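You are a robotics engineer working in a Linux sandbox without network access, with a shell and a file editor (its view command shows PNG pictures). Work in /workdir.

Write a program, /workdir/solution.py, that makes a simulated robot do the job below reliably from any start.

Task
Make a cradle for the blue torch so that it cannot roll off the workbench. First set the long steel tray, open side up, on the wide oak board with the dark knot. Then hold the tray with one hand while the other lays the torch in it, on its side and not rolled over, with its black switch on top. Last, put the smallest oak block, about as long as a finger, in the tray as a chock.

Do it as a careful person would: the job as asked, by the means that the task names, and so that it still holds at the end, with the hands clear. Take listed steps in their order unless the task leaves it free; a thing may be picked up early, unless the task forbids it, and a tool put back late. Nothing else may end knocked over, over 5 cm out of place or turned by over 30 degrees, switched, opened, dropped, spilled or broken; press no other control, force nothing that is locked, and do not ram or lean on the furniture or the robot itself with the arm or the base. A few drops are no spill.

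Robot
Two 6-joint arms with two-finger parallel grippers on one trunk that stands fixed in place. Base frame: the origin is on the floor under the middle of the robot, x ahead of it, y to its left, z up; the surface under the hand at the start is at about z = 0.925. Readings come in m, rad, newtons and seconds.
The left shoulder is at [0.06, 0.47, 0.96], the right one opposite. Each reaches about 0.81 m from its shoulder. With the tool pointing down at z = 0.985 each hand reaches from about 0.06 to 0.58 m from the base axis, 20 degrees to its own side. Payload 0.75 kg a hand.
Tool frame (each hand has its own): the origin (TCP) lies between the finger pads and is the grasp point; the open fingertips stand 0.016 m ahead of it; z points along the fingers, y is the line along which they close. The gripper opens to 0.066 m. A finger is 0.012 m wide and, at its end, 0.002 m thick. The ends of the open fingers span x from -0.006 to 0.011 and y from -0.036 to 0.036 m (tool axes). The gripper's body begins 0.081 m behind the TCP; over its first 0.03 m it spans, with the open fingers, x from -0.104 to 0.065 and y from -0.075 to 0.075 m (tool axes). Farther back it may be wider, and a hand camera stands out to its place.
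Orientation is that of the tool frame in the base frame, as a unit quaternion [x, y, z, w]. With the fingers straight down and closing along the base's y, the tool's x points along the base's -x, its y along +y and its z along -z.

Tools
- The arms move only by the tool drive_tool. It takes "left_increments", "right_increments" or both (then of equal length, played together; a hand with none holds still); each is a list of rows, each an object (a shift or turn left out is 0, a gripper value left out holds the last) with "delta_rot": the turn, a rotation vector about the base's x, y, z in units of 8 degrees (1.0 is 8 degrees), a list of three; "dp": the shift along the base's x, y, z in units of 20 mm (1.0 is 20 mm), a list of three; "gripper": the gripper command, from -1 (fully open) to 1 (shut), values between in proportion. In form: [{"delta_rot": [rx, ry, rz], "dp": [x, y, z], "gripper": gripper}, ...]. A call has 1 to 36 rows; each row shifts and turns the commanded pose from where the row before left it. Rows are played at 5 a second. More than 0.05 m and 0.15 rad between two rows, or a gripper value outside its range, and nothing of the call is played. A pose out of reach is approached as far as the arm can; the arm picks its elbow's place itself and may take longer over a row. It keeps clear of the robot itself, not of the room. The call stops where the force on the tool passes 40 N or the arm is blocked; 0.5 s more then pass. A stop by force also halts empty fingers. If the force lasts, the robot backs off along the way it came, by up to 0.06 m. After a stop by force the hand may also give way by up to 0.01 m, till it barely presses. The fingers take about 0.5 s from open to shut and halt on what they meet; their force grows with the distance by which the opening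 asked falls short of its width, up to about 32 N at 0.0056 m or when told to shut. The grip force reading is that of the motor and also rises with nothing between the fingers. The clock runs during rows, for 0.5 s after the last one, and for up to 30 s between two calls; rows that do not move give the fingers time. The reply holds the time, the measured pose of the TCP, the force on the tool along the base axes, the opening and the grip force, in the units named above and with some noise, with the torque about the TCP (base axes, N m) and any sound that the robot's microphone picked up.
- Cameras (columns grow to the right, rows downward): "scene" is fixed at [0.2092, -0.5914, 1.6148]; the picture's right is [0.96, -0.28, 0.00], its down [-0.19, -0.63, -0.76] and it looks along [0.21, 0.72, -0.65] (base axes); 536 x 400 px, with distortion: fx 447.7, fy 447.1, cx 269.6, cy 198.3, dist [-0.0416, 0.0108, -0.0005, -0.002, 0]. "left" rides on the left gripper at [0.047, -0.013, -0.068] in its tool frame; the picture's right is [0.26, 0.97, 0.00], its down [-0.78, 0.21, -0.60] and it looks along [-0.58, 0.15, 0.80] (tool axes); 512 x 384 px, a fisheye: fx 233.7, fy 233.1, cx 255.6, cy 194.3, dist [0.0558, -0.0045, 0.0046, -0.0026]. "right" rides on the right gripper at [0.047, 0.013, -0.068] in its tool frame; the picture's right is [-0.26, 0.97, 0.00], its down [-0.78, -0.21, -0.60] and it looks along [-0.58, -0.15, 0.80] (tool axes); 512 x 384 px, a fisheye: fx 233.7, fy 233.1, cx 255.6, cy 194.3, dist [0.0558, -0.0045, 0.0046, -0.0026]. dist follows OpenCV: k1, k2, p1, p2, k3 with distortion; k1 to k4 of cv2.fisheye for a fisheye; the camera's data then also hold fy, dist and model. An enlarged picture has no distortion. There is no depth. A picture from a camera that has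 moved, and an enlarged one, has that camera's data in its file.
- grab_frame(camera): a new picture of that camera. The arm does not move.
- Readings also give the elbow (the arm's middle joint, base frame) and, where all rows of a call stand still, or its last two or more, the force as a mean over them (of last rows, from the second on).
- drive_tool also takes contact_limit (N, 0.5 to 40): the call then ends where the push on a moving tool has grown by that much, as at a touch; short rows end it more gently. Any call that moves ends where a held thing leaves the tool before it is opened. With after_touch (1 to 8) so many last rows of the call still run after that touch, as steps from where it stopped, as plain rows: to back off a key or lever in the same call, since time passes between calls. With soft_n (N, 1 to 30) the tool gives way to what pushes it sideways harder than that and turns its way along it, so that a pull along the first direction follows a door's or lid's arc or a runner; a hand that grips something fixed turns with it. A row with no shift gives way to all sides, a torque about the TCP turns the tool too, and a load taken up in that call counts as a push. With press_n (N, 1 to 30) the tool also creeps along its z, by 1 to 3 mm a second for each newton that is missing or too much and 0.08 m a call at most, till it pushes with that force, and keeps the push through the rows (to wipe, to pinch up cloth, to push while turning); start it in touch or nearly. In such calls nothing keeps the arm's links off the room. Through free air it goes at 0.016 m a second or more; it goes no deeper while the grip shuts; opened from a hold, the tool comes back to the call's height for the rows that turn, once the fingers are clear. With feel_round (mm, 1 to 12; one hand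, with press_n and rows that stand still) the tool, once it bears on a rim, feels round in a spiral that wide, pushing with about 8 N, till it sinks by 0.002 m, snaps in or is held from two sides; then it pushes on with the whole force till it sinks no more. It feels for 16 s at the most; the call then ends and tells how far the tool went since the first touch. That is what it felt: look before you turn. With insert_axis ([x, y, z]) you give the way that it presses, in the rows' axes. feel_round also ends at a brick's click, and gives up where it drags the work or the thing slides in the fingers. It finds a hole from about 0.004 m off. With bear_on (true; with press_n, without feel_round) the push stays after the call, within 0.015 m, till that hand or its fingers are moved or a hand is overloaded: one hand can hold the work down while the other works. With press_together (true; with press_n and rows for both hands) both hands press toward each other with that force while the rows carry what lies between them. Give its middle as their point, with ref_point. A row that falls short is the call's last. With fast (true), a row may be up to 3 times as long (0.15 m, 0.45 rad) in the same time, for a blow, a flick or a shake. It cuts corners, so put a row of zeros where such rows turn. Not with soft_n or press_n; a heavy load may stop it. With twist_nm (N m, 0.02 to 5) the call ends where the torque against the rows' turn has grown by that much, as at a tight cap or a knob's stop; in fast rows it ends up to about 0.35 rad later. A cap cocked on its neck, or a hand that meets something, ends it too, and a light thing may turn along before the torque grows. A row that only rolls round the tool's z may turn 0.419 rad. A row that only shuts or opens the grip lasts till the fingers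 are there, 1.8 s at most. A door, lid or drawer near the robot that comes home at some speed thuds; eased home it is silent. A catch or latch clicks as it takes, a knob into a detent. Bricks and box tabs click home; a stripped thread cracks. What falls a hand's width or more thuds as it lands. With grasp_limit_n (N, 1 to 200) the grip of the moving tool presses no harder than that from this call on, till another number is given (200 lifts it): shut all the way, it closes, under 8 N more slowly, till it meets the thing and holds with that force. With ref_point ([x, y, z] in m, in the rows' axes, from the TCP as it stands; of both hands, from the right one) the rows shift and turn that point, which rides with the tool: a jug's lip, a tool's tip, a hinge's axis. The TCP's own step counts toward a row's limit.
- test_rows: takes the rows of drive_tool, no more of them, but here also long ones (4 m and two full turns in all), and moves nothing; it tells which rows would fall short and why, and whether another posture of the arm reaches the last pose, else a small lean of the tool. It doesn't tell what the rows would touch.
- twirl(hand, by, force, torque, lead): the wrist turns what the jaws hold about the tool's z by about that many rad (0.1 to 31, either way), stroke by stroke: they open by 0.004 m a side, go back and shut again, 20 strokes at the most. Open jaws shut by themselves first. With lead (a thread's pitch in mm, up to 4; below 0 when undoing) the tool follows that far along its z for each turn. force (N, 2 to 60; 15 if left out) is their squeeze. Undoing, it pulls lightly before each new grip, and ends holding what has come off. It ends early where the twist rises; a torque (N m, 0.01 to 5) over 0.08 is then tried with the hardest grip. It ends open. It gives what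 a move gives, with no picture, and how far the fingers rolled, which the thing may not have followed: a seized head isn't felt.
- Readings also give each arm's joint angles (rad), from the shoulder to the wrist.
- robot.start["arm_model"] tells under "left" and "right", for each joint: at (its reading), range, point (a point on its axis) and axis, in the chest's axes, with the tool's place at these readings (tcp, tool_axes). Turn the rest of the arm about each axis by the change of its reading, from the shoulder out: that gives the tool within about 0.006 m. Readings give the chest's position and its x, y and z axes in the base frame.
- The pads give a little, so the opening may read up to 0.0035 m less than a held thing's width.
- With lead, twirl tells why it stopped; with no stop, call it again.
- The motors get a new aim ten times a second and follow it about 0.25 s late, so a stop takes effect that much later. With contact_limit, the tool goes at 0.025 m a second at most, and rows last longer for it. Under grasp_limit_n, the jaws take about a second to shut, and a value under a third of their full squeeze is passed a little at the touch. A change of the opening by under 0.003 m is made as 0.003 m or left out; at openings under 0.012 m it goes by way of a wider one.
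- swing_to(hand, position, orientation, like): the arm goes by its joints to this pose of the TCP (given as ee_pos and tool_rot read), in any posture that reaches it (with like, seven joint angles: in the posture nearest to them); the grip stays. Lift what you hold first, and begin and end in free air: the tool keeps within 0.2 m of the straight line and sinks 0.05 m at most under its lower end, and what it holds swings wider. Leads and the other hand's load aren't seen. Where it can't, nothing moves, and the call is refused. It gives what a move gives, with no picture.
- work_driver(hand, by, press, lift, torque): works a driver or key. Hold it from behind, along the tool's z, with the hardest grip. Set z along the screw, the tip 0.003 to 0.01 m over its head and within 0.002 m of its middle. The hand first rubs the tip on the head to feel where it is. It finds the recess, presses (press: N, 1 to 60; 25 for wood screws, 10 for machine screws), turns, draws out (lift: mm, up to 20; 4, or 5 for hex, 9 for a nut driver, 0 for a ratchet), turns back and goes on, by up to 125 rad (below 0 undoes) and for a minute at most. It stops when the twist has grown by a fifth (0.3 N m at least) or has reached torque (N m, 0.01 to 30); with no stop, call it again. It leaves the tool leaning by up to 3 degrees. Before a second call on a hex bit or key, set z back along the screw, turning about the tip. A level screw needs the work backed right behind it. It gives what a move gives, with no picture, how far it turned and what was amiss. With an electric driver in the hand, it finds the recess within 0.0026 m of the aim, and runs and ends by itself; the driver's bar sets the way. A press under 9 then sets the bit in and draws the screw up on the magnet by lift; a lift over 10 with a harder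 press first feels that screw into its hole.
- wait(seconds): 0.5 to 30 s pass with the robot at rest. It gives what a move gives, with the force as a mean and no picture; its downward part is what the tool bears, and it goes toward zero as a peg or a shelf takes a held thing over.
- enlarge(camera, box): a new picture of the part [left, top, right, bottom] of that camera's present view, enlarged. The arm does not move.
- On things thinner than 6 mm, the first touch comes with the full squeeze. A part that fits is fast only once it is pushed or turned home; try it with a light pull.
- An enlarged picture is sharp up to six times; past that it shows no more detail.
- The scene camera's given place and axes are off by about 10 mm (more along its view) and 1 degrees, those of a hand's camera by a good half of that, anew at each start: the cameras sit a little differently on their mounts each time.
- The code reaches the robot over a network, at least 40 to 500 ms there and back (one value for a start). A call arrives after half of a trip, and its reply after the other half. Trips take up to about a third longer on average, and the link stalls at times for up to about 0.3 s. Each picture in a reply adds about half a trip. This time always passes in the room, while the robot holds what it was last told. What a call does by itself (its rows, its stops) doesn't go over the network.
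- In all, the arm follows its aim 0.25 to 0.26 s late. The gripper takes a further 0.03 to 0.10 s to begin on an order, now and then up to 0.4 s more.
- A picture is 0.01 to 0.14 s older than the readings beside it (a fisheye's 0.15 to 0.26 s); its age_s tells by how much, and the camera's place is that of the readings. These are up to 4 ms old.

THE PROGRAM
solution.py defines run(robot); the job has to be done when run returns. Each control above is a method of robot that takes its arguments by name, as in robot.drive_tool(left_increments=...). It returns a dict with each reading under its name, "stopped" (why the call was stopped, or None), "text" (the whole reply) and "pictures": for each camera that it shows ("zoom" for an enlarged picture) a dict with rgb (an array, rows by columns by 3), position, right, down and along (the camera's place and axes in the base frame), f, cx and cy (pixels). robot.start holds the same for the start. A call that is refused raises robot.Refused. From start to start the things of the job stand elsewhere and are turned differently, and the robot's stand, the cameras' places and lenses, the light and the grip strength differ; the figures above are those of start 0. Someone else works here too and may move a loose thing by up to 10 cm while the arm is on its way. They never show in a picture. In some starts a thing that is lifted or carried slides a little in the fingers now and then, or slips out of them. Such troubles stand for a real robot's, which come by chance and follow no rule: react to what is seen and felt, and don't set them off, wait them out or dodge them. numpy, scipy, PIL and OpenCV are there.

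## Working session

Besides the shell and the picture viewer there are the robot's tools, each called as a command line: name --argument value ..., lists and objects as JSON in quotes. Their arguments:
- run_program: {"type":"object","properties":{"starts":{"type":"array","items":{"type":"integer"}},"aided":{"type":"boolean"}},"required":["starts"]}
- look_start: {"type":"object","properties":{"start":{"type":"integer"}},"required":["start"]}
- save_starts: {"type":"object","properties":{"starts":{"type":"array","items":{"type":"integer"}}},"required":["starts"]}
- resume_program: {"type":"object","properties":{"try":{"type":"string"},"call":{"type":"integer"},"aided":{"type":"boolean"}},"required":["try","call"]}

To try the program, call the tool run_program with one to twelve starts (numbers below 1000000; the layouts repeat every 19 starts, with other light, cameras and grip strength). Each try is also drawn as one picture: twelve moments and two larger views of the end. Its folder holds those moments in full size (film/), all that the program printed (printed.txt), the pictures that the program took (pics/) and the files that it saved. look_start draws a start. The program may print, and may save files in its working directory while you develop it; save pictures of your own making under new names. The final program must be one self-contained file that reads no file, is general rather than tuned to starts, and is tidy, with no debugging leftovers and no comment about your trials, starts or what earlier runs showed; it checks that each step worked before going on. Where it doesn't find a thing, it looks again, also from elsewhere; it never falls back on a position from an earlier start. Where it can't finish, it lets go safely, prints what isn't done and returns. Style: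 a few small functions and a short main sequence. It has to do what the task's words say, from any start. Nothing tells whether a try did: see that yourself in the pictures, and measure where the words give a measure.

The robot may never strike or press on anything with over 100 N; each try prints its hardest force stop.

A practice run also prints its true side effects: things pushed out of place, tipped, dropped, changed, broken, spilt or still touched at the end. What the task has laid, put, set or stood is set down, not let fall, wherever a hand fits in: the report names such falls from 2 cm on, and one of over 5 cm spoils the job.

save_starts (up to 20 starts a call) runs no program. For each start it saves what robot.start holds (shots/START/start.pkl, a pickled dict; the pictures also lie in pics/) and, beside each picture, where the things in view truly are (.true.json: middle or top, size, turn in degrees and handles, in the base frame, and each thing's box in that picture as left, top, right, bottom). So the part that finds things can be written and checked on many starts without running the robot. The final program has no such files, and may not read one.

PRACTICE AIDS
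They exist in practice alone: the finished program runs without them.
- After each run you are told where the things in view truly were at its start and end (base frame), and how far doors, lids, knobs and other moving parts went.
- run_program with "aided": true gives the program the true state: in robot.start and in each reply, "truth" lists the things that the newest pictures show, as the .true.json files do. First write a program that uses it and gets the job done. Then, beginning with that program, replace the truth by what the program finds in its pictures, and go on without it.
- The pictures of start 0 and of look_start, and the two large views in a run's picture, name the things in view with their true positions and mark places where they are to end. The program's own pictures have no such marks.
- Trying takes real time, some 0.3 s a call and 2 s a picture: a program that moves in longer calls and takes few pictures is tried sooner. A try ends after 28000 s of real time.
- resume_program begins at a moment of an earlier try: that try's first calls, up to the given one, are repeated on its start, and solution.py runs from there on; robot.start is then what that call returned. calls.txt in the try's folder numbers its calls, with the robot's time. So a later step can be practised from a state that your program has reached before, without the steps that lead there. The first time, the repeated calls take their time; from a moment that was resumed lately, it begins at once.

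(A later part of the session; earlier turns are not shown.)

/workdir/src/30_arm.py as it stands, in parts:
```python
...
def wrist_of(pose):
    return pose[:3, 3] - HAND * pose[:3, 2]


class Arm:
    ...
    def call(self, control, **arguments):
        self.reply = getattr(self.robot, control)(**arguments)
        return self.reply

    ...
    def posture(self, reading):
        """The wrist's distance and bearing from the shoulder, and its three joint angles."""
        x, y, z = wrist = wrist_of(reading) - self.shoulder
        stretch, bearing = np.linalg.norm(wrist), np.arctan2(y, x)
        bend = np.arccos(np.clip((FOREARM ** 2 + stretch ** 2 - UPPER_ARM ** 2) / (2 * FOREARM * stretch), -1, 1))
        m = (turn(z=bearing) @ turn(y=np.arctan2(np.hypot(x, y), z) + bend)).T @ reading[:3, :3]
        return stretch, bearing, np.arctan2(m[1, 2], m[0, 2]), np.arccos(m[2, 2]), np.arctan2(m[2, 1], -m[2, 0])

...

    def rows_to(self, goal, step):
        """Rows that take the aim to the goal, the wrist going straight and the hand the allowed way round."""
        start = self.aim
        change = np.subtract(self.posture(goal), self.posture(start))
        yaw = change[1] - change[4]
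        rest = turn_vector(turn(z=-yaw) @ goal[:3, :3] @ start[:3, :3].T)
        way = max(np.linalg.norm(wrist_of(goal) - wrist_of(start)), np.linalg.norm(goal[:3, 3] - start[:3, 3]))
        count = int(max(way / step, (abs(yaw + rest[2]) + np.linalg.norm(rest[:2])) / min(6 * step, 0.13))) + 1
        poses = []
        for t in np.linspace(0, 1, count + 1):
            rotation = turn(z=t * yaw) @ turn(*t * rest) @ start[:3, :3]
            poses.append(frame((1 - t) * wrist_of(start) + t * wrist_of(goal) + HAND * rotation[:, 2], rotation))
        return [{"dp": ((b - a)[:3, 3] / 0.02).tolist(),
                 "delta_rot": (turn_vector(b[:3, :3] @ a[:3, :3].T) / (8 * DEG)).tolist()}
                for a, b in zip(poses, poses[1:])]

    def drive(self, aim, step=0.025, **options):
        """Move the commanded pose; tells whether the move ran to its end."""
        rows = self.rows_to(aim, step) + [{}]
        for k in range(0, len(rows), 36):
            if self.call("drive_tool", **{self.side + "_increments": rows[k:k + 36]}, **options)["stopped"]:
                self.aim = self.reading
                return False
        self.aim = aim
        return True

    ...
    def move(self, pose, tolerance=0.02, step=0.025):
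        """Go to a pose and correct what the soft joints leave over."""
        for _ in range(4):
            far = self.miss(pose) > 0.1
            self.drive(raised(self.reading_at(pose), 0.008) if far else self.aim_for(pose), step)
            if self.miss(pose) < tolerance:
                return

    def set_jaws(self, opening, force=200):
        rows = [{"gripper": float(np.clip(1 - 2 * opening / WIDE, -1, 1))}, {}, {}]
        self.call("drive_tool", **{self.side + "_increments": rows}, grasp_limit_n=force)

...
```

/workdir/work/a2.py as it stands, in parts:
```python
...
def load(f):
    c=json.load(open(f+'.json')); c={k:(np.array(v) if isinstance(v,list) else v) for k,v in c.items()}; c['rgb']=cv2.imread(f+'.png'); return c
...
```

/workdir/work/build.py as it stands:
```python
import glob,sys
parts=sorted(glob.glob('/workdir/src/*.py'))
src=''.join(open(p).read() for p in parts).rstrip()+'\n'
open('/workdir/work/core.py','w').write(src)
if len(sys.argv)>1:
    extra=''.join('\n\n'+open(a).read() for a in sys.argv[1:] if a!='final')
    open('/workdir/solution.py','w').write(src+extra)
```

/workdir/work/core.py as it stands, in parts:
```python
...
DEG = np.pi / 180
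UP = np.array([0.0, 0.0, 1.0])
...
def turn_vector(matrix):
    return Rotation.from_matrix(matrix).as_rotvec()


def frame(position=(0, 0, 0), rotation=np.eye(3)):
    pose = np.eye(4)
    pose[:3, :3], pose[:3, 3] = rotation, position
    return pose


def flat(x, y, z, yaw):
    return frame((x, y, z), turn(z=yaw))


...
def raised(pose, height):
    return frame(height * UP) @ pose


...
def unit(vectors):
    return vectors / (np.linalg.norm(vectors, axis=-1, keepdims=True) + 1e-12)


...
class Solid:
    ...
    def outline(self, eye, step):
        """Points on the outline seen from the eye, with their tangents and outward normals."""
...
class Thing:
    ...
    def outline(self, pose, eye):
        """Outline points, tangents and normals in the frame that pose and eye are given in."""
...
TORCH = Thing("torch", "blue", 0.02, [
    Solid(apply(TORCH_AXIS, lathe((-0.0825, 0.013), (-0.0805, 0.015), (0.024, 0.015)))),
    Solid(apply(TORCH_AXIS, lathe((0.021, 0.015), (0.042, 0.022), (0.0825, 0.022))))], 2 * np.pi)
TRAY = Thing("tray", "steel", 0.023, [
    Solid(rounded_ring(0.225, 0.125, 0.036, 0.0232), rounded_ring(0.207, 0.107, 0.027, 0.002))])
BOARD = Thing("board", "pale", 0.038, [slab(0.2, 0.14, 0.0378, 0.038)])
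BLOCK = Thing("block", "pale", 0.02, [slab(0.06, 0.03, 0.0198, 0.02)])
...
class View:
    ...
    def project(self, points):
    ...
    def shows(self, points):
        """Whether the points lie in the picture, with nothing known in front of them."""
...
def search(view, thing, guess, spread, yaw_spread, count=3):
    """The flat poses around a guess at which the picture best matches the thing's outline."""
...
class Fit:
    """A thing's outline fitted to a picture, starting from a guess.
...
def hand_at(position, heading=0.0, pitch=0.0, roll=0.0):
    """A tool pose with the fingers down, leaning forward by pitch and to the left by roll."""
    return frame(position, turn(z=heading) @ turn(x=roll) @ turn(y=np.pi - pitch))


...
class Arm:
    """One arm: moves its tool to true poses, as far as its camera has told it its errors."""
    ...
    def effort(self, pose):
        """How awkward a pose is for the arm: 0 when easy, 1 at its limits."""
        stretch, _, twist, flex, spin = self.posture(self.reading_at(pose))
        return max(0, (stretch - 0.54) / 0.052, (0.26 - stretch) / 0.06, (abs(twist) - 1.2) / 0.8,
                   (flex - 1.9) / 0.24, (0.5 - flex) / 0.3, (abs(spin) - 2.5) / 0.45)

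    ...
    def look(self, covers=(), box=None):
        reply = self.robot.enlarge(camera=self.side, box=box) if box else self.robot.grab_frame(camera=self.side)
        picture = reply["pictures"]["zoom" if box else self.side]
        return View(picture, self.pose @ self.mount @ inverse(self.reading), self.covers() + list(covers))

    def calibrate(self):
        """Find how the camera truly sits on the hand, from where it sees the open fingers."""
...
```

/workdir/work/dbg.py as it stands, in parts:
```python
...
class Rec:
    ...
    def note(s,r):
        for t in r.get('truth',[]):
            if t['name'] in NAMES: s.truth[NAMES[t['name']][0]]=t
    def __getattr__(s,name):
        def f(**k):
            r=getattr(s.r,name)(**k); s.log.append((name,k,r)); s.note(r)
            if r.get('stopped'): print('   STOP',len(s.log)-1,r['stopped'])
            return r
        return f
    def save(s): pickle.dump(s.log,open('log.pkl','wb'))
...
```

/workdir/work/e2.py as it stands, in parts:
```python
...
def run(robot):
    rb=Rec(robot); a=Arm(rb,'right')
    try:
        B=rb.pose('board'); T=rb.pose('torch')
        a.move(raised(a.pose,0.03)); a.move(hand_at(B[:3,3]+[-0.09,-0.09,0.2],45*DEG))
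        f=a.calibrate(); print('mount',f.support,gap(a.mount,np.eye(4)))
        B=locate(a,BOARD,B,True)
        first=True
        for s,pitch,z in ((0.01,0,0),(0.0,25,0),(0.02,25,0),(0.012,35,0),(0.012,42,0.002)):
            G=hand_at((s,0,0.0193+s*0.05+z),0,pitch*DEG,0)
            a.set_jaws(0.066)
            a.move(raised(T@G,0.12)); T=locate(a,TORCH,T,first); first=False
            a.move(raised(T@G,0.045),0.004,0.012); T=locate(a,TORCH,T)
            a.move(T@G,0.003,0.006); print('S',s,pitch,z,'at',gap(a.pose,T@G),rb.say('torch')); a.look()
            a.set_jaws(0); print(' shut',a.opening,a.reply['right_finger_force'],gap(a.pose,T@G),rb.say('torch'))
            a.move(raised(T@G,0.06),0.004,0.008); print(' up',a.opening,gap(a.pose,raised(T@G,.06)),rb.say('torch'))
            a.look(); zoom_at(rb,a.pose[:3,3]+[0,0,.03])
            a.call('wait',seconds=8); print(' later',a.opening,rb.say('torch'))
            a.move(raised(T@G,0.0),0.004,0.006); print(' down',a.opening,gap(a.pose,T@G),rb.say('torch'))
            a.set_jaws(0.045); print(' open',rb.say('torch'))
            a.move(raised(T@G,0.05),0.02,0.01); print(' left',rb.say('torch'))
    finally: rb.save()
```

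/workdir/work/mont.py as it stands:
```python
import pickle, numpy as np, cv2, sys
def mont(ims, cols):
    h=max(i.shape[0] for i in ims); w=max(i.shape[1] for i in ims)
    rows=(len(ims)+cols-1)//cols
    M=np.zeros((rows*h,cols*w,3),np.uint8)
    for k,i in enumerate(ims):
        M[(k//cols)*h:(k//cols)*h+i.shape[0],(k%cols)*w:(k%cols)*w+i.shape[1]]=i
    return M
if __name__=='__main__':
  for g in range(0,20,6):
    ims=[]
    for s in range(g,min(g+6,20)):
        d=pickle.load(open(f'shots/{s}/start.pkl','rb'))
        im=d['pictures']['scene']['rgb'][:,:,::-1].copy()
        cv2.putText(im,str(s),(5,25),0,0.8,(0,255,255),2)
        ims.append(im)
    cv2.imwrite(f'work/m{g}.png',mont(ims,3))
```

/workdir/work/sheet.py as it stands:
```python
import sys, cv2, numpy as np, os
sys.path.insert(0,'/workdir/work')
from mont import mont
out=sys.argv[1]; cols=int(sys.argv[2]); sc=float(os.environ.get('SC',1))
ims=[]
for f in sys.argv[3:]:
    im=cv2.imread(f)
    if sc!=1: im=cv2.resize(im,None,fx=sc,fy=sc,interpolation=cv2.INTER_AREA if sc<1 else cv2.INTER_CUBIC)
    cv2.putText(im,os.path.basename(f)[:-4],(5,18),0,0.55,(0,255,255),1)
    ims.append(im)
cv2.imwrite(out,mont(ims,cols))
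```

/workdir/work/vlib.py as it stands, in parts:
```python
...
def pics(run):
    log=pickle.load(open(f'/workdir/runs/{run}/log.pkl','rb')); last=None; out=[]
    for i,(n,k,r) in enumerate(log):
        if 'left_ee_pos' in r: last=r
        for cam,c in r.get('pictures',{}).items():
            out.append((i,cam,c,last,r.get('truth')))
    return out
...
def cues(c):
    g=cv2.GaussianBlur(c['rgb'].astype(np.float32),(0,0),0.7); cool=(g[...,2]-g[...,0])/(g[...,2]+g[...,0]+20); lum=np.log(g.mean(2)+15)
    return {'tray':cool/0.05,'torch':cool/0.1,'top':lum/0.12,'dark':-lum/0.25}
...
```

```bash
cd /workdir && head -12 runs/009_start18/printed.txt | cut -c1-200; python3 - <<'E'
import pickle
log=pickle.load(open('/workdir/runs/009_start18/log.pkl','rb'))
for i,(n,k,r) in enumerate(log[:16]):
    if n=='drive_tool': print(i,len(k['right_increments']),r['right_ee_pos'],r['right_joint angles'],r['text'][:200].split('\n')[0])
E
```

```text
mount 0.6776315789473685 [-0.2  0.3 -3.2]mm [ 0.4 -0.1 -0.5]deg
  locate board m 0.44 s 0.96 tilt [ 1.4 -1.9  0. ] shift [-6.7 -4.8  1. ] moved [18.   9.5  0. ]mm [ 0.   0.  -1.2]deg
  locate torch m 0.57 s 1.00 tilt [ 2.3 -1.8 -0. ] shift [-6.4 -8.   7.8] moved [3.5 1.  0. ]mm [ 0.   0.  -0.5]deg
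  locate torch m 0.28 s 1.00 tilt [ 2.3 -1.8 -0. ] shift [-6.4 -8.   7.9] moved [ 2.4 -0.9  0. ]mm [0.  0.  0.2]deg
S 0.01 0 0 at [-112.   -43.8   46.1]mm [  0.2  -0.3 -45.3]deg torch [0.421, -0.226, 0.947] yaw 3.0 tilt 0 z [0.925, 0.969]
 shut 0.0 20.3 [-111.4  -44.1   45.7]mm [  0.2  -0.4 -45.1]deg torch [0.421, -0.226, 0.947] yaw 3.0 tilt 0 z [0.925, 0.969]
 up 0.0 [-111.5  -43.5   34.4]mm [ -1.2   0.4 -45.1]deg torch [0.421, -0.226, 0.947] yaw 3.0 tilt 0 z [0.925, 0.969]
 later 0.0 torch [0.421, -0.226, 0.947] yaw 3.0 tilt 0 z [0.925, 0.969]
 down 0.0 [-111.8  -43.    46.7]mm [  0.2  -0.3 -45.1]deg torch [0.421, -0.226, 0.947] yaw 3.0 tilt 0 z [0.925, 0.969]
 open torch [0.421, -0.226, 0.947] yaw 3.0 tilt 0 z [0.925, 0.969]
 left torch [0.421, -0.226, 0.947] yaw 3.0 tilt 0 z [0.925, 0.969]
  locate torch m 0.94 s 1.00 tilt [ 2.3 -1.9 -0. ] shift [-6.5 -8.   8.4] moved [ 4.3 -7.9  0. ]mm [ 0.   0.  -1.4]deg
1 3 [0.277, -0.0847, 1.1669] [1.058, 0.511, 0.0, 0.44, 0.002, 2.194, 1.056] clock: 1.2
2 8 [0.2771, -0.0847, 1.167] [1.058, 0.511, 0.0, 0.438, 0.002, 2.194, 1.056] clock: 2.0
3 2 [0.2771, -0.0847, 1.1671] [1.058, 0.511, 0.0, 0.438, 0.002, 2.196, 1.056] clock: 3.0
4 2 [0.2772, -0.0846, 1.1672] [1.058, 0.513, 0.0, 0.436, 0.002, 2.196, 1.056] clock: 4.1
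5 2 [0.2772, -0.0846, 1.1673] [1.058, 0.513, 0.0, 0.436, 0.002, 2.196, 1.056] clock: 5.1
8 3 [0.2773, -0.0846, 1.1673] [1.058, 0.513, 0.0, 0.435, 0.002, 2.196, 1.056] clock: 6.9
9 9 [0.3218, -0.268, 1.101] [0.658, -0.047, 0.0, 1.491, -0.002, 1.759, 1.379] clock: 9.3
10 2 [0.3217, -0.2683, 1.1009] [0.658, -0.049, 0.0, 1.492, -0.002, 1.758, 1.379] clock: 10.3
11 2 [0.3216, -0.2684, 1.1008] [0.658, -0.049, 0.0, 1.494, -0.002, 1.758, 1.379] clock: 11.3
12 2 [0.3216, -0.2685, 1.1008] [0.658, -0.049, 0.0, 1.494, 0.0, 1.758, 1.379] clock: 12.3
14 8 [0.3194, -0.2718, 1.0227] [0.661, -0.058, 0.0, 1.765, -0.012, 1.497, 1.349] clock: 14.9
15 2 [0.3193, -0.2718, 1.0225] [0.661, -0.059, 0.0, 1.766, -0.012, 1.497, 1.349] clock: 15.9
```

```bash
cd /workdir && python3 - <<'E'
import pickle
log=pickle.load(open('/workdir/runs/009_start18/log.pkl','rb'))
for i in (1,2): print(i,log[i][1]['right_increments'][0],log[i][2]['stopped'],'\n',log[i][2]['text'][:1500].split('chest pos')[0].replace('\n',' | '), [k for k in log[i][2] if k not in log[0][2]])
E
cat > work/t_reach.py <<'E'
import sys; sys.path.insert(0,'/workdir/work')
from core import *
import pickle
class R:
    def __init__(s,r): s.start=r
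a=Arm(R(pickle.load(open('/workdir/shots/0/start.pkl','rb'))),'right')
for pitch in (0,15,30,45):
    print('pitch',pitch,'feasible r range at z')
    for z in (0.95,1.0,1.05,1.1,1.125,1.15,1.2,1.25):
        ok=[r for r in np.arange(0.1,0.8,0.005) if a.effort(hand_at((0.06+r,-0.47,z),0,pitch*DEG))<1]
        print('  ',z,(round(ok[0],3),round(ok[-1],3)) if ok else None,end=';')
    print()
E
python3 work/t_reach.py | sed 's/np.float64//g'
```

```text
1 {'dp': [0.0, 0.0, 0.7499999999999951], 'delta_rot': [0.0, 0.0, 0.0]} None 
 clock: 1.2 | left_ee_pos: [0.2414, 0.6685, 1.1276] | left_tool_rot: [-0.001, 1.0, -0.01, -0.011] | left_ft_force: [-4.0, -2.9, -3.8] | left_wrist_torque: [0.08, -0.15, -0.03] | left_opening: 0.066 | left_finger_force: 0.1 | left_joint angles: [-0.827, -0.258, 0.0, 1.621, -0.003, 1.808, -0.826] | left_elbow: [0.0469, 0.4561, 1.2651] | right_ee_pos: [0.277, -0.0847, 1.1669] | right_tool_rot: [0.0, 1.0, -0.002, -0.001] | right_ft_force: [-11.9, -22.1, -18.0] | right_wrist_torque: [0.41, -0.16, 0.04] | right_opening: 0.066 | right_finger_force: 0.0 | right_joint angles: [1.058, 0.511, 0.0, 0.44, 0.002, 2.194, 1.056] | right_elbow: [0.1579, -0.297, 1.192] | right joints allow a turn about the tool's z of: [1.92, -0.175] |  ["right joints allow a turn about the tool's z of"]
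2 {'dp': [0.7918090854123899, 0.2863411149797296, -0.22439591066298892], 'delta_rot': [0.012614819936112453, -0.005429884825134475, 0.8015248981029054]} None 
 clock: 2.0 | left_ee_pos: [0.2414, 0.6685, 1.1277] | left_tool_rot: [-0.001, 1.0, -0.01, -0.011] | left_ft_force: [-2.3, -2.1, -3.3] | left_wrist_torque: [0.09, -0.16, -0.03] | left_opening: 0.066 | left_finger_force: 0.0 | left_joint angles: [-0.827, -0.258, 0.0, 1.621, -0.003, 1.808, -0.826] | left_elbow: [0.0469, 0.4561, 1.2651] | right_ee_pos: [0.2771, -0.0847, 1.167] | right_tool_rot: [0.0, 1.0, -0.001, -0.001] | right_ft_force: [-11.4, -19.2, -18.6] | right_wrist_torque: [0.38, -0.16, 0.01] | right_opening: 0.066 | right_finger_force: 0.0 | right_joint angles: [1.058, 0.511, 0.0, 0.438, 0.002, 2.194, 1.056] | right_elbow: [0.1579, -0.297, 1.192] | right hand out of reach, approached as far as the arm can: row 1 (row 1: joint 5 at its end (1 is at the shoulder); short by 0.018 m and 0.105 rad) | right joints allow a turn about the tool's z of: [1.92, -4.014] |  ['right hand out of reach, approached as far as the arm can', "right joints allow a turn about the tool's z of"]
pitch 0 feasible r range at z
   0.95 ((0.1), (0.56));   1.0 ((0.1), (0.54));   1.05 ((0.1), (0.515));   1.1 ((0.1), (0.48));   1.125 ((0.1), (0.465));   1.15 ((0.1), (0.445));   1.2 ((0.13), (0.375));   1.25 None;
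pitch 15 feasible r range at z
   0.95 ((0.135), (0.61));   1.0 ((0.1), (0.595));   1.05 ((0.1), (0.57));   1.1 ((0.1), (0.54));   1.125 ((0.1), (0.52));   1.15 ((0.1), (0.5));   1.2 ((0.1), (0.455));   1.25 ((0.1), (0.39));
pitch 30 feasible r range at z
   0.95 ((0.22), (0.665));   1.0 ((0.1), (0.65));   1.05 ((0.1), (0.63));   1.1 ((0.1), (0.6));   1.125 ((0.1), (0.585));   1.15 ((0.1), (0.565));   1.2 ((0.105), (0.52));   1.25 ((0.105), (0.465));
pitch 45 feasible r range at z
   0.95 ((0.295), (0.715));   1.0 ((0.23), (0.7));   1.05 ((0.145), (0.685));   1.1 ((0.145), (0.66));   1.125 ((0.145), (0.645));   1.15 ((0.145), (0.63));   1.2 ((0.145), (0.59));   1.25 ((0.145), (0.545));
```

```bash
cd /workdir && python3 - <<'E'
p='/workdir/src/30_arm.py'; s=open(p).read()
s=s.replace('''            if self.call("drive_tool", **{self.side + "_increments": rows[k:k + 36]}, **options)["stopped"]:
''','''            reply = self.call("drive_tool", **{self.side + "_increments": rows[k:k + 36]}, **options)
            if reply["stopped"] or "out of reach" in reply["text"]:
''')
s=s.replace('''    def rows_to(self, goal, step):''','''    def within_reach(self, pose):
        """The pose, drawn back toward the shoulder as far as the arm needs."""
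        back = unit((self.shoulder - wrist_of(pose)) * [1, 1, 0])
        poses = (frame(back * way) @ pose for way in np.arange(0, 0.2, 0.004))
        return next((p for p in poses if self.effort(p) < 1), pose)

    def vantage(self, point, distance=0.19, swing=0.0):
        """An easy pose from which the camera sees a point well."""
        heading = np.arctan2(*(point - self.shoulder)[1::-1]) + swing
        poses = [hand_at(point, heading, pitch * DEG) @ frame((0.01, 0, -distance)) for pitch in range(0, 45, 5)]
        return self.within_reach(next((p for p in poses if self.effort(p) < 0.7), poses[-1]))

    def rows_to(self, goal, step):''')
open(p,'w').write(s)
p='/workdir/work/e2.py'; s=open(p).read()
s=s.replace("a.move(raised(a.pose,0.03)); a.move(hand_at(B[:3,3]+[-0.09,-0.09,0.2],45*DEG))","a.move(a.vantage(B[:3,3]+0.038*UP))")
open(p,'w').write(s)
p='/workdir/work/dbg.py'; s=open(p).read()
s=s.replace("""            return r
        return f""","""            if 'out of reach' in r['text']: print('   SHORT',len(s.log)-1,[l for l in r['text'].split('\\n') if 'out of reach' in l])
            return r
        return f""")
open(p,'w').write(s)
E
python3 work/build.py work/dbg.py work/e2.py
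```

```text
(no output)
```

run_program --starts '[18]' --aided true

```text
start 18: the program ran to its end; ended at 194 s after 119 calls; force stops 5, the hardest at 51 N; side effects: none; picture: runs/010_start18/film.png
truly, at the start (base frame, m): magnetic parts tray middle [0.521, 0.248, 0.937], turned -90.0 degrees; thick oak sample middle [0.478, 0.049, 0.944], turned -102.0 degrees; torch middle [0.421, -0.226, 0.947], turned 3.0 degrees; magnet tray top [0.521, 0.248, 0.929], turned -90.0 degrees; oak scrap middle [0.594, -0.112, 0.935], turned 114.0 degrees; box of wood screws middle [0.465, 0.576, 0.951], turned -90.0 degrees; long oak offcut middle [0.592, 0.733, 0.944], turned -104.0 degrees; orbital sander middle [0.586, 0.491, 0.995], turned 50.0 degrees
truly, at the end (base frame, m): magnetic parts tray middle [0.521, 0.248, 0.937], turned -90.0 degrees; thick oak sample middle [0.478, 0.049, 0.944], turned -102.0 degrees; torch middle [0.421, -0.293, 0.944], turned -11.0 degrees; magnet tray top [0.521, 0.248, 0.929], turned -90.0 degrees; oak scrap middle [0.594, -0.112, 0.935], turned 114.0 degrees; box of wood screws middle [0.465, 0.576, 0.951], turned -90.0 degrees; long oak offcut middle [0.592, 0.733, 0.944], turned -104.0 degrees; orbital sander middle [0.586, 0.491, 0.995], turned 50.0 degrees; coiled cable middle [0.81, -0.039, 0.932], turned -60.0 degrees; pencil middle [0.872, -0.241, 0.929], turned -90.0 degrees
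 [0.421, -0.292, 0.944] yaw -12.0 tilt 72 z [0.912, 0.976]
   STOP 70 stopped in row 1 (right hand): the force on the tool passed its limit at 40 N (the readings are from after the stop); the commanded pose is now the measured one
 open torch [0.421, -0.292, 0.944] yaw -12.0 tilt 72 z [0.912, 0.976]
 left torch [0.421, -0.292, 0.944] yaw -12.0 tilt 72 z [0.912, 0.976]
  locate torch m 0.00 s 0.00 tilt [-0.8 -4.6 -0.1] shift [-15.5   2.3   3.8] moved [0. 0. 0.]mm [0. 0. 0.]deg
  locate torch m 0.00 s 0.00 tilt [-0.8 -4.6 -0.1] shift [-15.5   2.3   3.8] moved [0. 0. 0.]mm [0. 0. 0.]deg
   STOP 80 stopped in row 3 (right hand): the force on the tool passed its limit at 40 N (the readings are from after the stop); the commanded pose is now the measured one
S 0.012 35 0 at [0.2 0.5 9.6]mm [ 0.3 -1.2  0.5]deg torch [0.421, -0.292, 0.944] yaw -12.0 tilt 72 z [0.912, 0.976]
 shut 0.0 21.0 [ 1.1 -3.2  6.5]mm [ 0.  -0.6 -0.1]deg torch [0.421, -0.292, 0.944] yaw -12.0 tilt 72 z [0.912, 0.976]
 up 0.0 [-0.1  2.1 -0.9]mm [-0.1  0.6  0.3]deg torch [0.421, -0.292, 0.944] yaw -12.0 tilt 72 z [0.912, 0.976]
 later 0.0 torch [0.421, -0.292, 0.944] yaw -12.0 tilt 72 z [0.912, 0.976]
 down 0.0 [ 0.8 -1.2  6.8]mm [ 0.4 -0.8 -0.1]deg torch [0.421, -0.292, 0.944] yaw -12.0 tilt 72 z [0.912, 0.976]
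 open torch [0.421, -0.292, 0.944] yaw -12.0 tilt 72 z [0.912, 0.976]
 left torch [0.421, -0.292, 0.944] yaw -12.0 tilt 72 z [0.912, 0.976]
  locate torch m 0.00 s 0.00 tilt [-0.8 -4.6 -0.1] shift [-15.5   2.3   3.8] moved [0. 0. 0.]mm [0. 0. 0.]deg
  locate torch m 0.00 s 0.00 tilt [-0.8 -4.6 -0.1] shift [-15.5   2.3   3.8] moved [0. 0. 0.]mm [0. 0. 0.]deg
   STOP 105 stopped in row 2 (right hand): the force on the tool passed its limit at 45 N (the readings are from after the stop); the commanded pose is now the measured one
S 0.012 42 0.002 at [0.6 1.5 9.8]mm [ 0.4 -1.3  0.7]deg torch [0.421, -0.292, 0.944] yaw -12.0 tilt 72 z [0.912, 0.976]
 shut 0.0 21.3 [0.6 1.4 9.8]mm [ 0.4 -1.3  0.7]deg torch [0.421, -0.292, 0.944] yaw -12.0 tilt 72 z [0.912, 0.976]
 up 0.0 [-0.3  0.3  1.7]mm [0.1 0.  0. ]deg torch [0.421, -0.292, 0.944] yaw -12.0 tilt 72 z [0.912, 0.976]
 later 0.0 torch [0.421, -0.292, 0.944] yaw -12.0 tilt 72 z [0.912, 0.976]
 down 0.0 [ 1.  -0.7  6.7]mm [ 0.3 -0.7  0.3]deg torch [0.421, -0.292, 0.944] yaw -12.0 tilt 72 z [0.912, 0.976]
 open torch [0.421, -0.292, 0.944] yaw -12.0 tilt 72 z [0.912, 0.976]
 left torch [0.421, -0.293, 0.944] yaw -11.0 tilt 72 z [0.912, 0.976]
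```

```bash
cd /workdir && head -32 runs/010_start18/printed.txt | cut -c1-170; ls runs/010_start18/pics/*.png | xargs -n1 basename | tr '\n' ' '
```

```text
mount 0.6052631578947368 [ 0.5  0.8 -4. ]mm [ 0.3  0.  -0.4]deg
  locate board m 0.68 s 0.80 tilt [-2.1 -1.1  0. ] shift [-3.6  6.6  9.5] moved [ 6.4 -7.1  0. ]mm [0. 0. 2.]deg
  locate torch m 0.89 s 1.00 tilt [-0.8 -4.6 -0.1] shift [-15.5   2.3   3.8] moved [6.5 3.5 0. ]mm [ 0.   0.  -0.7]deg
  locate torch m 0.00 s 0.00 tilt [-0.8 -4.6 -0.1] shift [-15.5   2.3   3.8] moved [0. 0. 0.]mm [0. 0. 0.]deg
S 0.01 0 0 at [1.3 0.1 1.4]mm [ 0.2 -0.5 -0.1]deg torch [0.421, -0.291, 0.944] yaw -12.0 tilt 72 z [0.912, 0.976]
 shut 0.0 21.1 [ 1.2 -3.3  0.1]mm [-0.3 -0.1 -0.1]deg torch [0.421, -0.291, 0.944] yaw -12.0 tilt 72 z [0.912, 0.976]
 up 0.0 [-0.5  2.3 -0. ]mm [0.1 0.  0.3]deg torch [0.421, -0.291, 0.944] yaw -12.0 tilt 72 z [0.912, 0.976]
 later 0.0 torch [0.421, -0.291, 0.944] yaw -12.0 tilt 72 z [0.912, 0.976]
 down 0.0 [-0.7 -0.6  0.2]mm [ 0.1  0.  -0.2]deg torch [0.421, -0.291, 0.944] yaw -12.0 tilt 72 z [0.912, 0.976]
 open torch [0.421, -0.291, 0.944] yaw -12.0 tilt 72 z [0.912, 0.976]
 left torch [0.421, -0.291, 0.944] yaw -12.0 tilt 72 z [0.912, 0.976]
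  locate torch m 0.00 s 0.00 tilt [-0.8 -4.6 -0.1] shift [-15.5   2.3   3.8] moved [0. 0. 0.]mm [0. 0. 0.]deg
  locate torch m 0.00 s 0.00 tilt [-0.8 -4.6 -0.1] shift [-15.5   2.3   3.8] moved [0. 0. 0.]mm [0. 0. 0.]deg
S 0.0 25 0 at [1.9 2.4 8. ]mm [ 0.4 -1.2  0.9]deg torch [0.421, -0.291, 0.944] yaw -12.0 tilt 72 z [0.912, 0.976]
   STOP 36 stopped in row 1 (right hand): the force on the tool passed its limit at 50 N (the readings are from after the stop); the commanded pose is now the measured on
 shut 0.0524 0.0 [ 2.1 -6.9  6.9]mm [-0.4 -1.   0.2]deg torch [0.421, -0.291, 0.944] yaw -12.0 tilt 72 z [0.912, 0.976]
 up 0.0527 [ 0.2 -0.2 -0.2]mm [-0.3  0.2 -0. ]deg torch [0.421, -0.292, 0.944] yaw -12.0 tilt 72 z [0.912, 0.976]
 later 0.0527 torch [0.421, -0.292, 0.944] yaw -12.0 tilt 72 z [0.912, 0.976]
 down 0.0524 [0.6 1.5 7.4]mm [ 0.5 -0.8  0.2]deg torch [0.421, -0.292, 0.944] yaw -12.0 tilt 72 z [0.912, 0.976]
 open torch [0.421, -0.292, 0.944] yaw -12.0 tilt 72 z [0.912, 0.976]
 left torch [0.421, -0.292, 0.944] yaw -12.0 tilt 72 z [0.912, 0.976]
  locate torch m 0.00 s 0.00 tilt [-0.8 -4.6 -0.1] shift [-15.5   2.3   3.8] moved [0. 0. 0.]mm [0. 0. 0.]deg
  locate torch m 0.00 s 0.00 tilt [-0.8 -4.6 -0.1] shift [-15.5   2.3   3.8] moved [0. 0. 0.]mm [0. 0. 0.]deg
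S 0.02 25 0 at [ 1.1 -0.7  6.5]mm [ 0.  -0.8  0.4]deg torch [0.421, -0.292, 0.944] yaw -12.0 tilt 72 z [0.912, 0.976]
   STOP 60 stopped in row 1 (right hand): the force on the tool passed its limit at 51 N (the readings are from after the stop); the commanded pose is now the measured on
 shut 0.0578 0.0 [ 0.3 -4.9  6.2]mm [ 0.  -0.8 -0.1]deg torch [0.421, -0.292, 0.944] yaw -12.0 tilt 72 z [0.912, 0.976]
 up 0.0581 [-0.3  0.4  2.7]mm [0.2 0.2 0.1]deg torch [0.421, -0.292, 0.944] yaw -12.0 tilt 72 z [0.912, 0.976]
 later 0.0581 torch [0.421, -0.292, 0.944] yaw -12.0 tilt 72 z [0.912, 0.976]
 down 0.0585 [0.4 0.1 6.5]mm [ 0.4 -0.5  0.2]deg torch [0.421, -0.292, 0.944] yaw -12.0 tilt 72 z [0.912, 0.976]
   STOP 70 stopped in row 1 (right hand): the force on the tool passed its limit at 40 N (the readings are from after the stop); the commanded pose is now the measured on
 open torch [0.421, -0.292, 0.944] yaw -12.0 tilt 72 z [0.912, 0.976]
 left torch [0.421, -0.292, 0.944] yaw -12.0 tilt 72 z [0.912, 0.976]
000_left.png 000_right.png 000_scene.png 002_right.png 003_right.png 007_right.png 011_right.png 015_right.png 020_right.png 021_zoom.png 033_right.png 036_right.png 042_right.png 047_right.png 048_zoom.png 062_right.png 066_right.png 072_right.png 077_right.png 078_zoom.png 091_right.png 094_right.png 100_right.png 105_right.png 106_zoom.png 119_right.png 123_right.png 128_right.png 133_right.png 134_zoom.png 
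```

```bash
cd /workdir/runs/010_start18/pics && SC=0.8 python3 /workdir/work/sheet.py /workdir/work/s.png 3 003_right.png 007_right.png 011_right.png 021_zoom.png 033_right.png 134_zoom.png; cd ..; python3 - <<'E'
import pickle
log=pickle.load(open('log.pkl','rb'))
for i,(n,k,r) in enumerate(log[:17]):
    t=[t for t in r.get('truth',[]) if t['name']=='torch']
    print(i,n,r.get('clock'),r.get('right_ee_pos'),t[0]['centre'] if t else None,t[0]['tilt'] if t else None,[k for k in r if 'sound' in k or 'hear' in k])
E
```

```text
0 start 0.0 [0.2788, -0.0818, 1.1344] [0.421, -0.226, 0.947] 0 []
1 drive_tool 3.0 [0.411, -0.0337, 1.1363] [0.421, -0.226, 0.947] 0 []
2 grab_frame None None [0.421, -0.226, 0.947] 0 []
3 grab_frame None None [0.421, -0.226, 0.947] 0 []
4 drive_tool 4.7 [0.4114, -0.0335, 1.1356] [0.421, -0.226, 0.947] 0 []
5 drive_tool 7.8 [0.4328, -0.2238, 1.056] [0.421, -0.226, 0.947] 0 []
6 grab_frame None None [0.421, -0.226, 0.947] 0 []
7 drive_tool 10.1 [0.4325, -0.24, 0.9957] [0.421, -0.291, 0.944] 72 []
8 drive_tool 11.3 [0.434, -0.2394, 0.9889] [0.421, -0.291, 0.944] 72 []
9 drive_tool 12.3 [0.4385, -0.2377, 0.9858] [0.421, -0.291, 0.944] 72 []
10 grab_frame None None [0.421, -0.291, 0.944] 72 []
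11 drive_tool 14.9 [0.4389, -0.2359, 0.9456] [0.421, -0.291, 0.944] 72 []
12 drive_tool 15.9 [0.4381, -0.2369, 0.9429] [0.421, -0.291, 0.944] 72 []
13 grab_frame None None [0.421, -0.291, 0.944] 72 []
14 drive_tool 17.6 [0.438, -0.2403, 0.9417] [0.421, -0.291, 0.944] 72 []
15 drive_tool 20.0 [0.435, -0.2346, 0.9819] [0.421, -0.291, 0.944] 72 []
16 drive_tool 21.4 [0.4363, -0.2347, 1.0016] [0.421, -0.291, 0.944] 72 []
```

View /workdir/work/s.png

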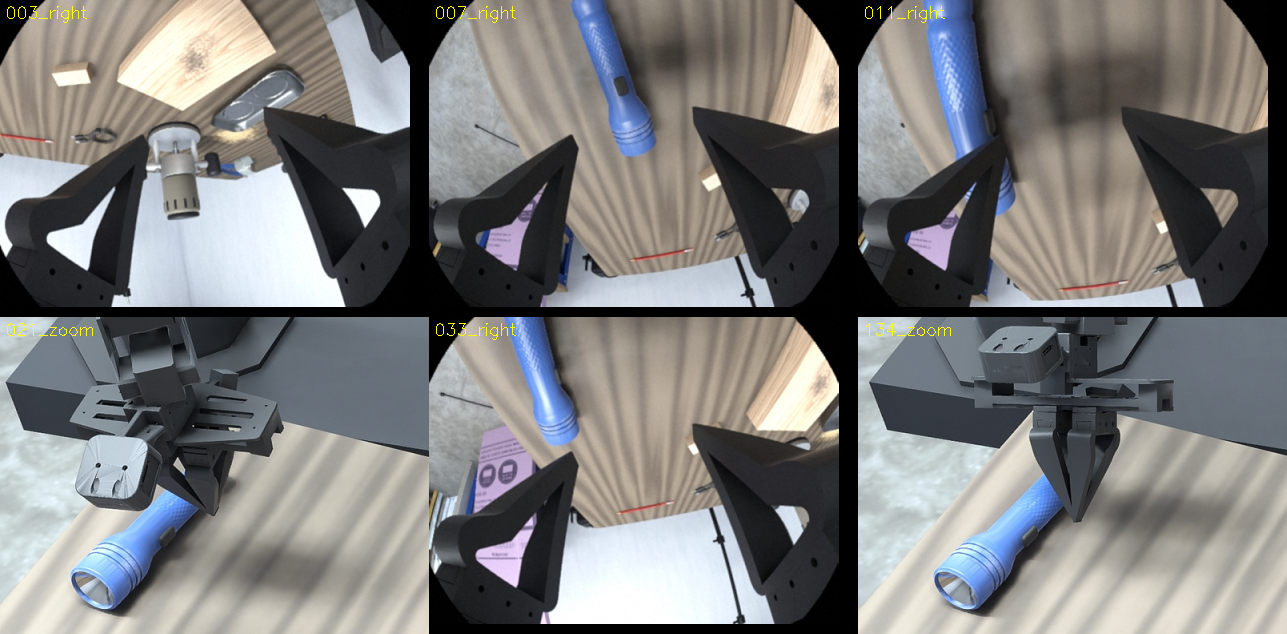

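```bash
cd /workdir
cat > work/ev.py <<'E'
"""offline helpers: replay pictures of a logged run"""
import sys; sys.path.insert(0,'/workdir/work')
from core import *
exec(open('/workdir/work/dbg.py').read())
from mont import mont
THINGS={t.name:t for t in (TRAY,BOARD,TORCH,BLOCK)}
class Fake:
    def __init__(s,r): s.start=r; s.pic=None
    def grab_frame(s,camera): return s.pic
    def enlarge(s,camera,box): return s.pic
def replay(run,side):
    """yields (index, arm, reply with the picture, Rec-like truth) for each picture of that hand"""
    log=pickle.load(open(f'/workdir/runs/{run}/log.pkl','rb')); rb=Fake(log[0][2]); a=Arm(rb,side); tr=Rec.__new__(Rec); tr.truth={}
    for i,(n,k,r) in enumerate(log):
        tr.note(r)
        if side+'_ee_pos' in r: a.reply=r
        if n=='grab_frame' and k['camera']==side: rb.pic=r; yield i,a,tr
def draw(view,items,scale=2,im=None):
    if im is None: im=cv2.resize(view.picture['rgb'][...,::-1],None,fx=scale,fy=scale,interpolation=cv2.INTER_CUBIC)
    for th,pose,col in items:
        P=th.outline(pose,view.eye)[0]
        if not len(P): continue
        for u,sh in zip(view.project(P),view.shows(P)):
            if np.all(np.abs(u)<3000): cv2.circle(im,tuple(np.rint(((u+.5)*scale-.5)*8).astype(int)),8 if sh else 4,col if sh else (128,128,128),-1,cv2.LINE_AA,3)
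    return im
E
cat > work/a7.py <<'E'
from ev import *
ims=[]
for i,a,tr in replay('010_start18','right'):
    if i==2: a.calibrate(); continue
    v=a.look(); B=tr.pose('board')
    g=search(v,BOARD,B,(0.07,0.07),0.3)[0][1]
    f=Fit(v,BOARD,g,a.pose[:3,3],(0.02,0.1,0.012,0.07),(16,10,6,3,3))
    print(f.matched,f.support,turn_vector(f.skew[:3,:3])/DEG,f.doubt*[1000,1000,57,1000,57,57])
    ims.append(draw(v,[(BOARD,g,(255,0,0)),(BOARD,f.skew@f.pose,(0,0,255))])[:400]); 
    ims.append(cv2.cvtColor(cv2.resize(np.clip((v.cues['pale']-38)*14,0,255).astype(np.uint8),None,fx=2,fy=2),cv2.COLOR_GRAY2BGR)[:400])
    break
cv2.imwrite('/workdir/work/s.png',mont(ims,1))
E
cd work && python3 a7.py
```

```text
0.6826347305389222 0.8028169014084507 [2.1 1.1 0. ] [3.1 1.8 0.6 2.8 0.7 1. ]
```

View /workdir/work/s.png

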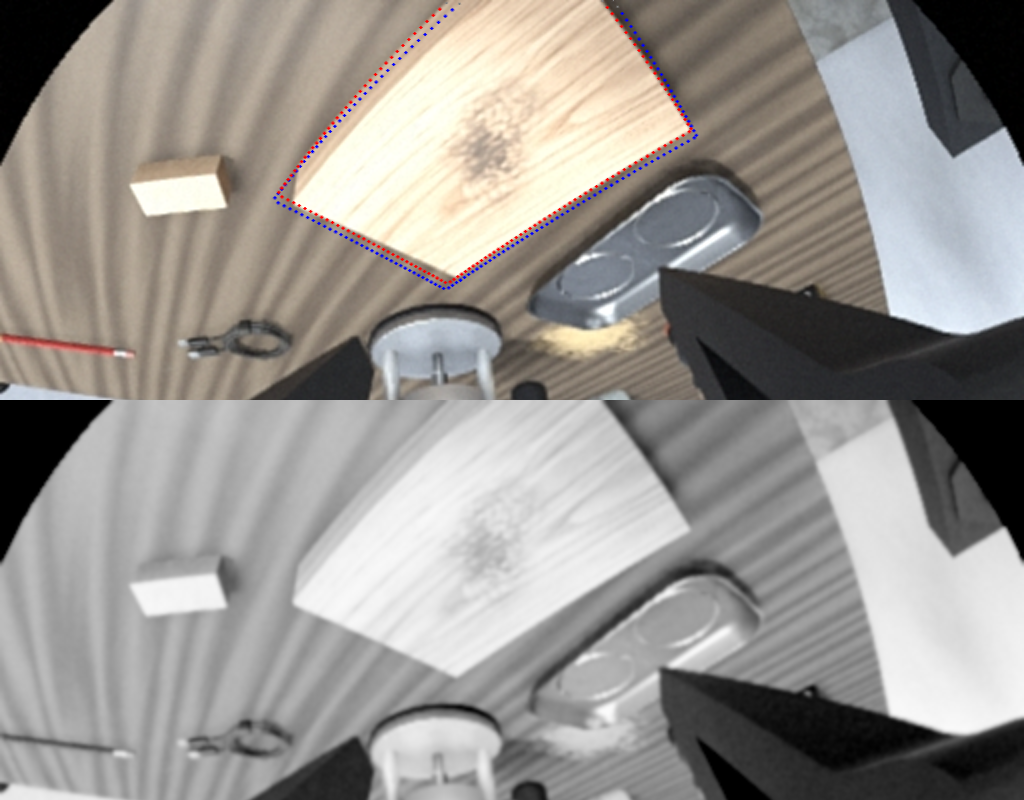

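```bash
cd /workdir && python3 - <<'E'
p='/workdir/src/30_arm.py'; s=open(p).read()
s=s.replace('''    def vantage(self, point, distance=0.19, swing=0.0):''','''    def vantage(self, point, distance=0.2, swing=0.0, lean=0):''')
s=s.replace('''frame((0.01, 0, -distance)) for pitch in range(0, 45, 5)]''','''frame((0.05, 0, -distance)) for pitch in range(lean, 45, 5)]''')
open(p,'w').write(s)
E
cat > work/e3.py <<'E'
def run(robot):
    rb=Rec(robot); L=Arm(rb,'left'); R=Arm(rb,'right')
    def shot(a,tag): a.look(); rb.log[-1][1]['tag']=tag
    def best(a,T,grips): return min(grips,key=lambda g:a.effort(raised(T@g,0.04))+0.1*abs(a.posture(T@g)[4]))
    try:
        P=lambda n:rb.pose(n)
        L.move(L.vantage(P('board')[:3,3]+.038*UP,lean=20)); shot(L,'board')
        L.move(L.vantage(P('tray')[:3,3]+.02*UP)); shot(L,'tray')
        R.move(R.vantage(P('board')[:3,3]+.038*UP,lean=30)); shot(R,'board')
        G=best(L,P('tray'),[flat(0,0,0,h)@hand_at((0,0.06,0.024),0,15*DEG,-20*DEG) for h in (0,np.pi)])
        L.set_jaws(0.03)
        for h in (0.10,0.05): L.move(L.within_reach(raised(P('tray')@G,h))); shot(L,'tray')
        L.move(L.within_reach(raised(P('tray')@G,0.12)))
        for n,s in (('torch',0.01),('block',0)):
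            R.move(R.vantage(P(n)[:3,3]+.02*UP,0.15)); shot(R,n)
            G=best(R,P(n),[hand_at((s,0,0.02),h,25*DEG) for h in (0,np.pi)])
            for h in (0.10,0.07,0.05): R.move(R.within_reach(raised(P(n)@G,h))); shot(R,n)
            R.move(R.within_reach(raised(P(n)@G,0.12)))
        last={}
        for i,(n,k,r) in enumerate(rb.log):
            for t in r.get('truth',[]):
                if t['name'] in last and np.linalg.norm(np.subtract(t['centre'],last[t['name']]['centre']))>0.003:
                    print('MOVED',i,t['name'],last[t['name']]['centre'],last[t['name']]['yaw'],'->',t['centre'],t['yaw'],t['tilt'],prev,r.get('left_ee_pos'),r.get('right_ee_pos'))
                if 'centre' in t: last[t['name']]=t
            if 'left_ee_pos' in r: prev=(r['left_ee_pos'],r['right_ee_pos'])
    finally: rb.save()
E
python3 work/build.py work/dbg.py work/e3.py
```

```text
(no output)
```

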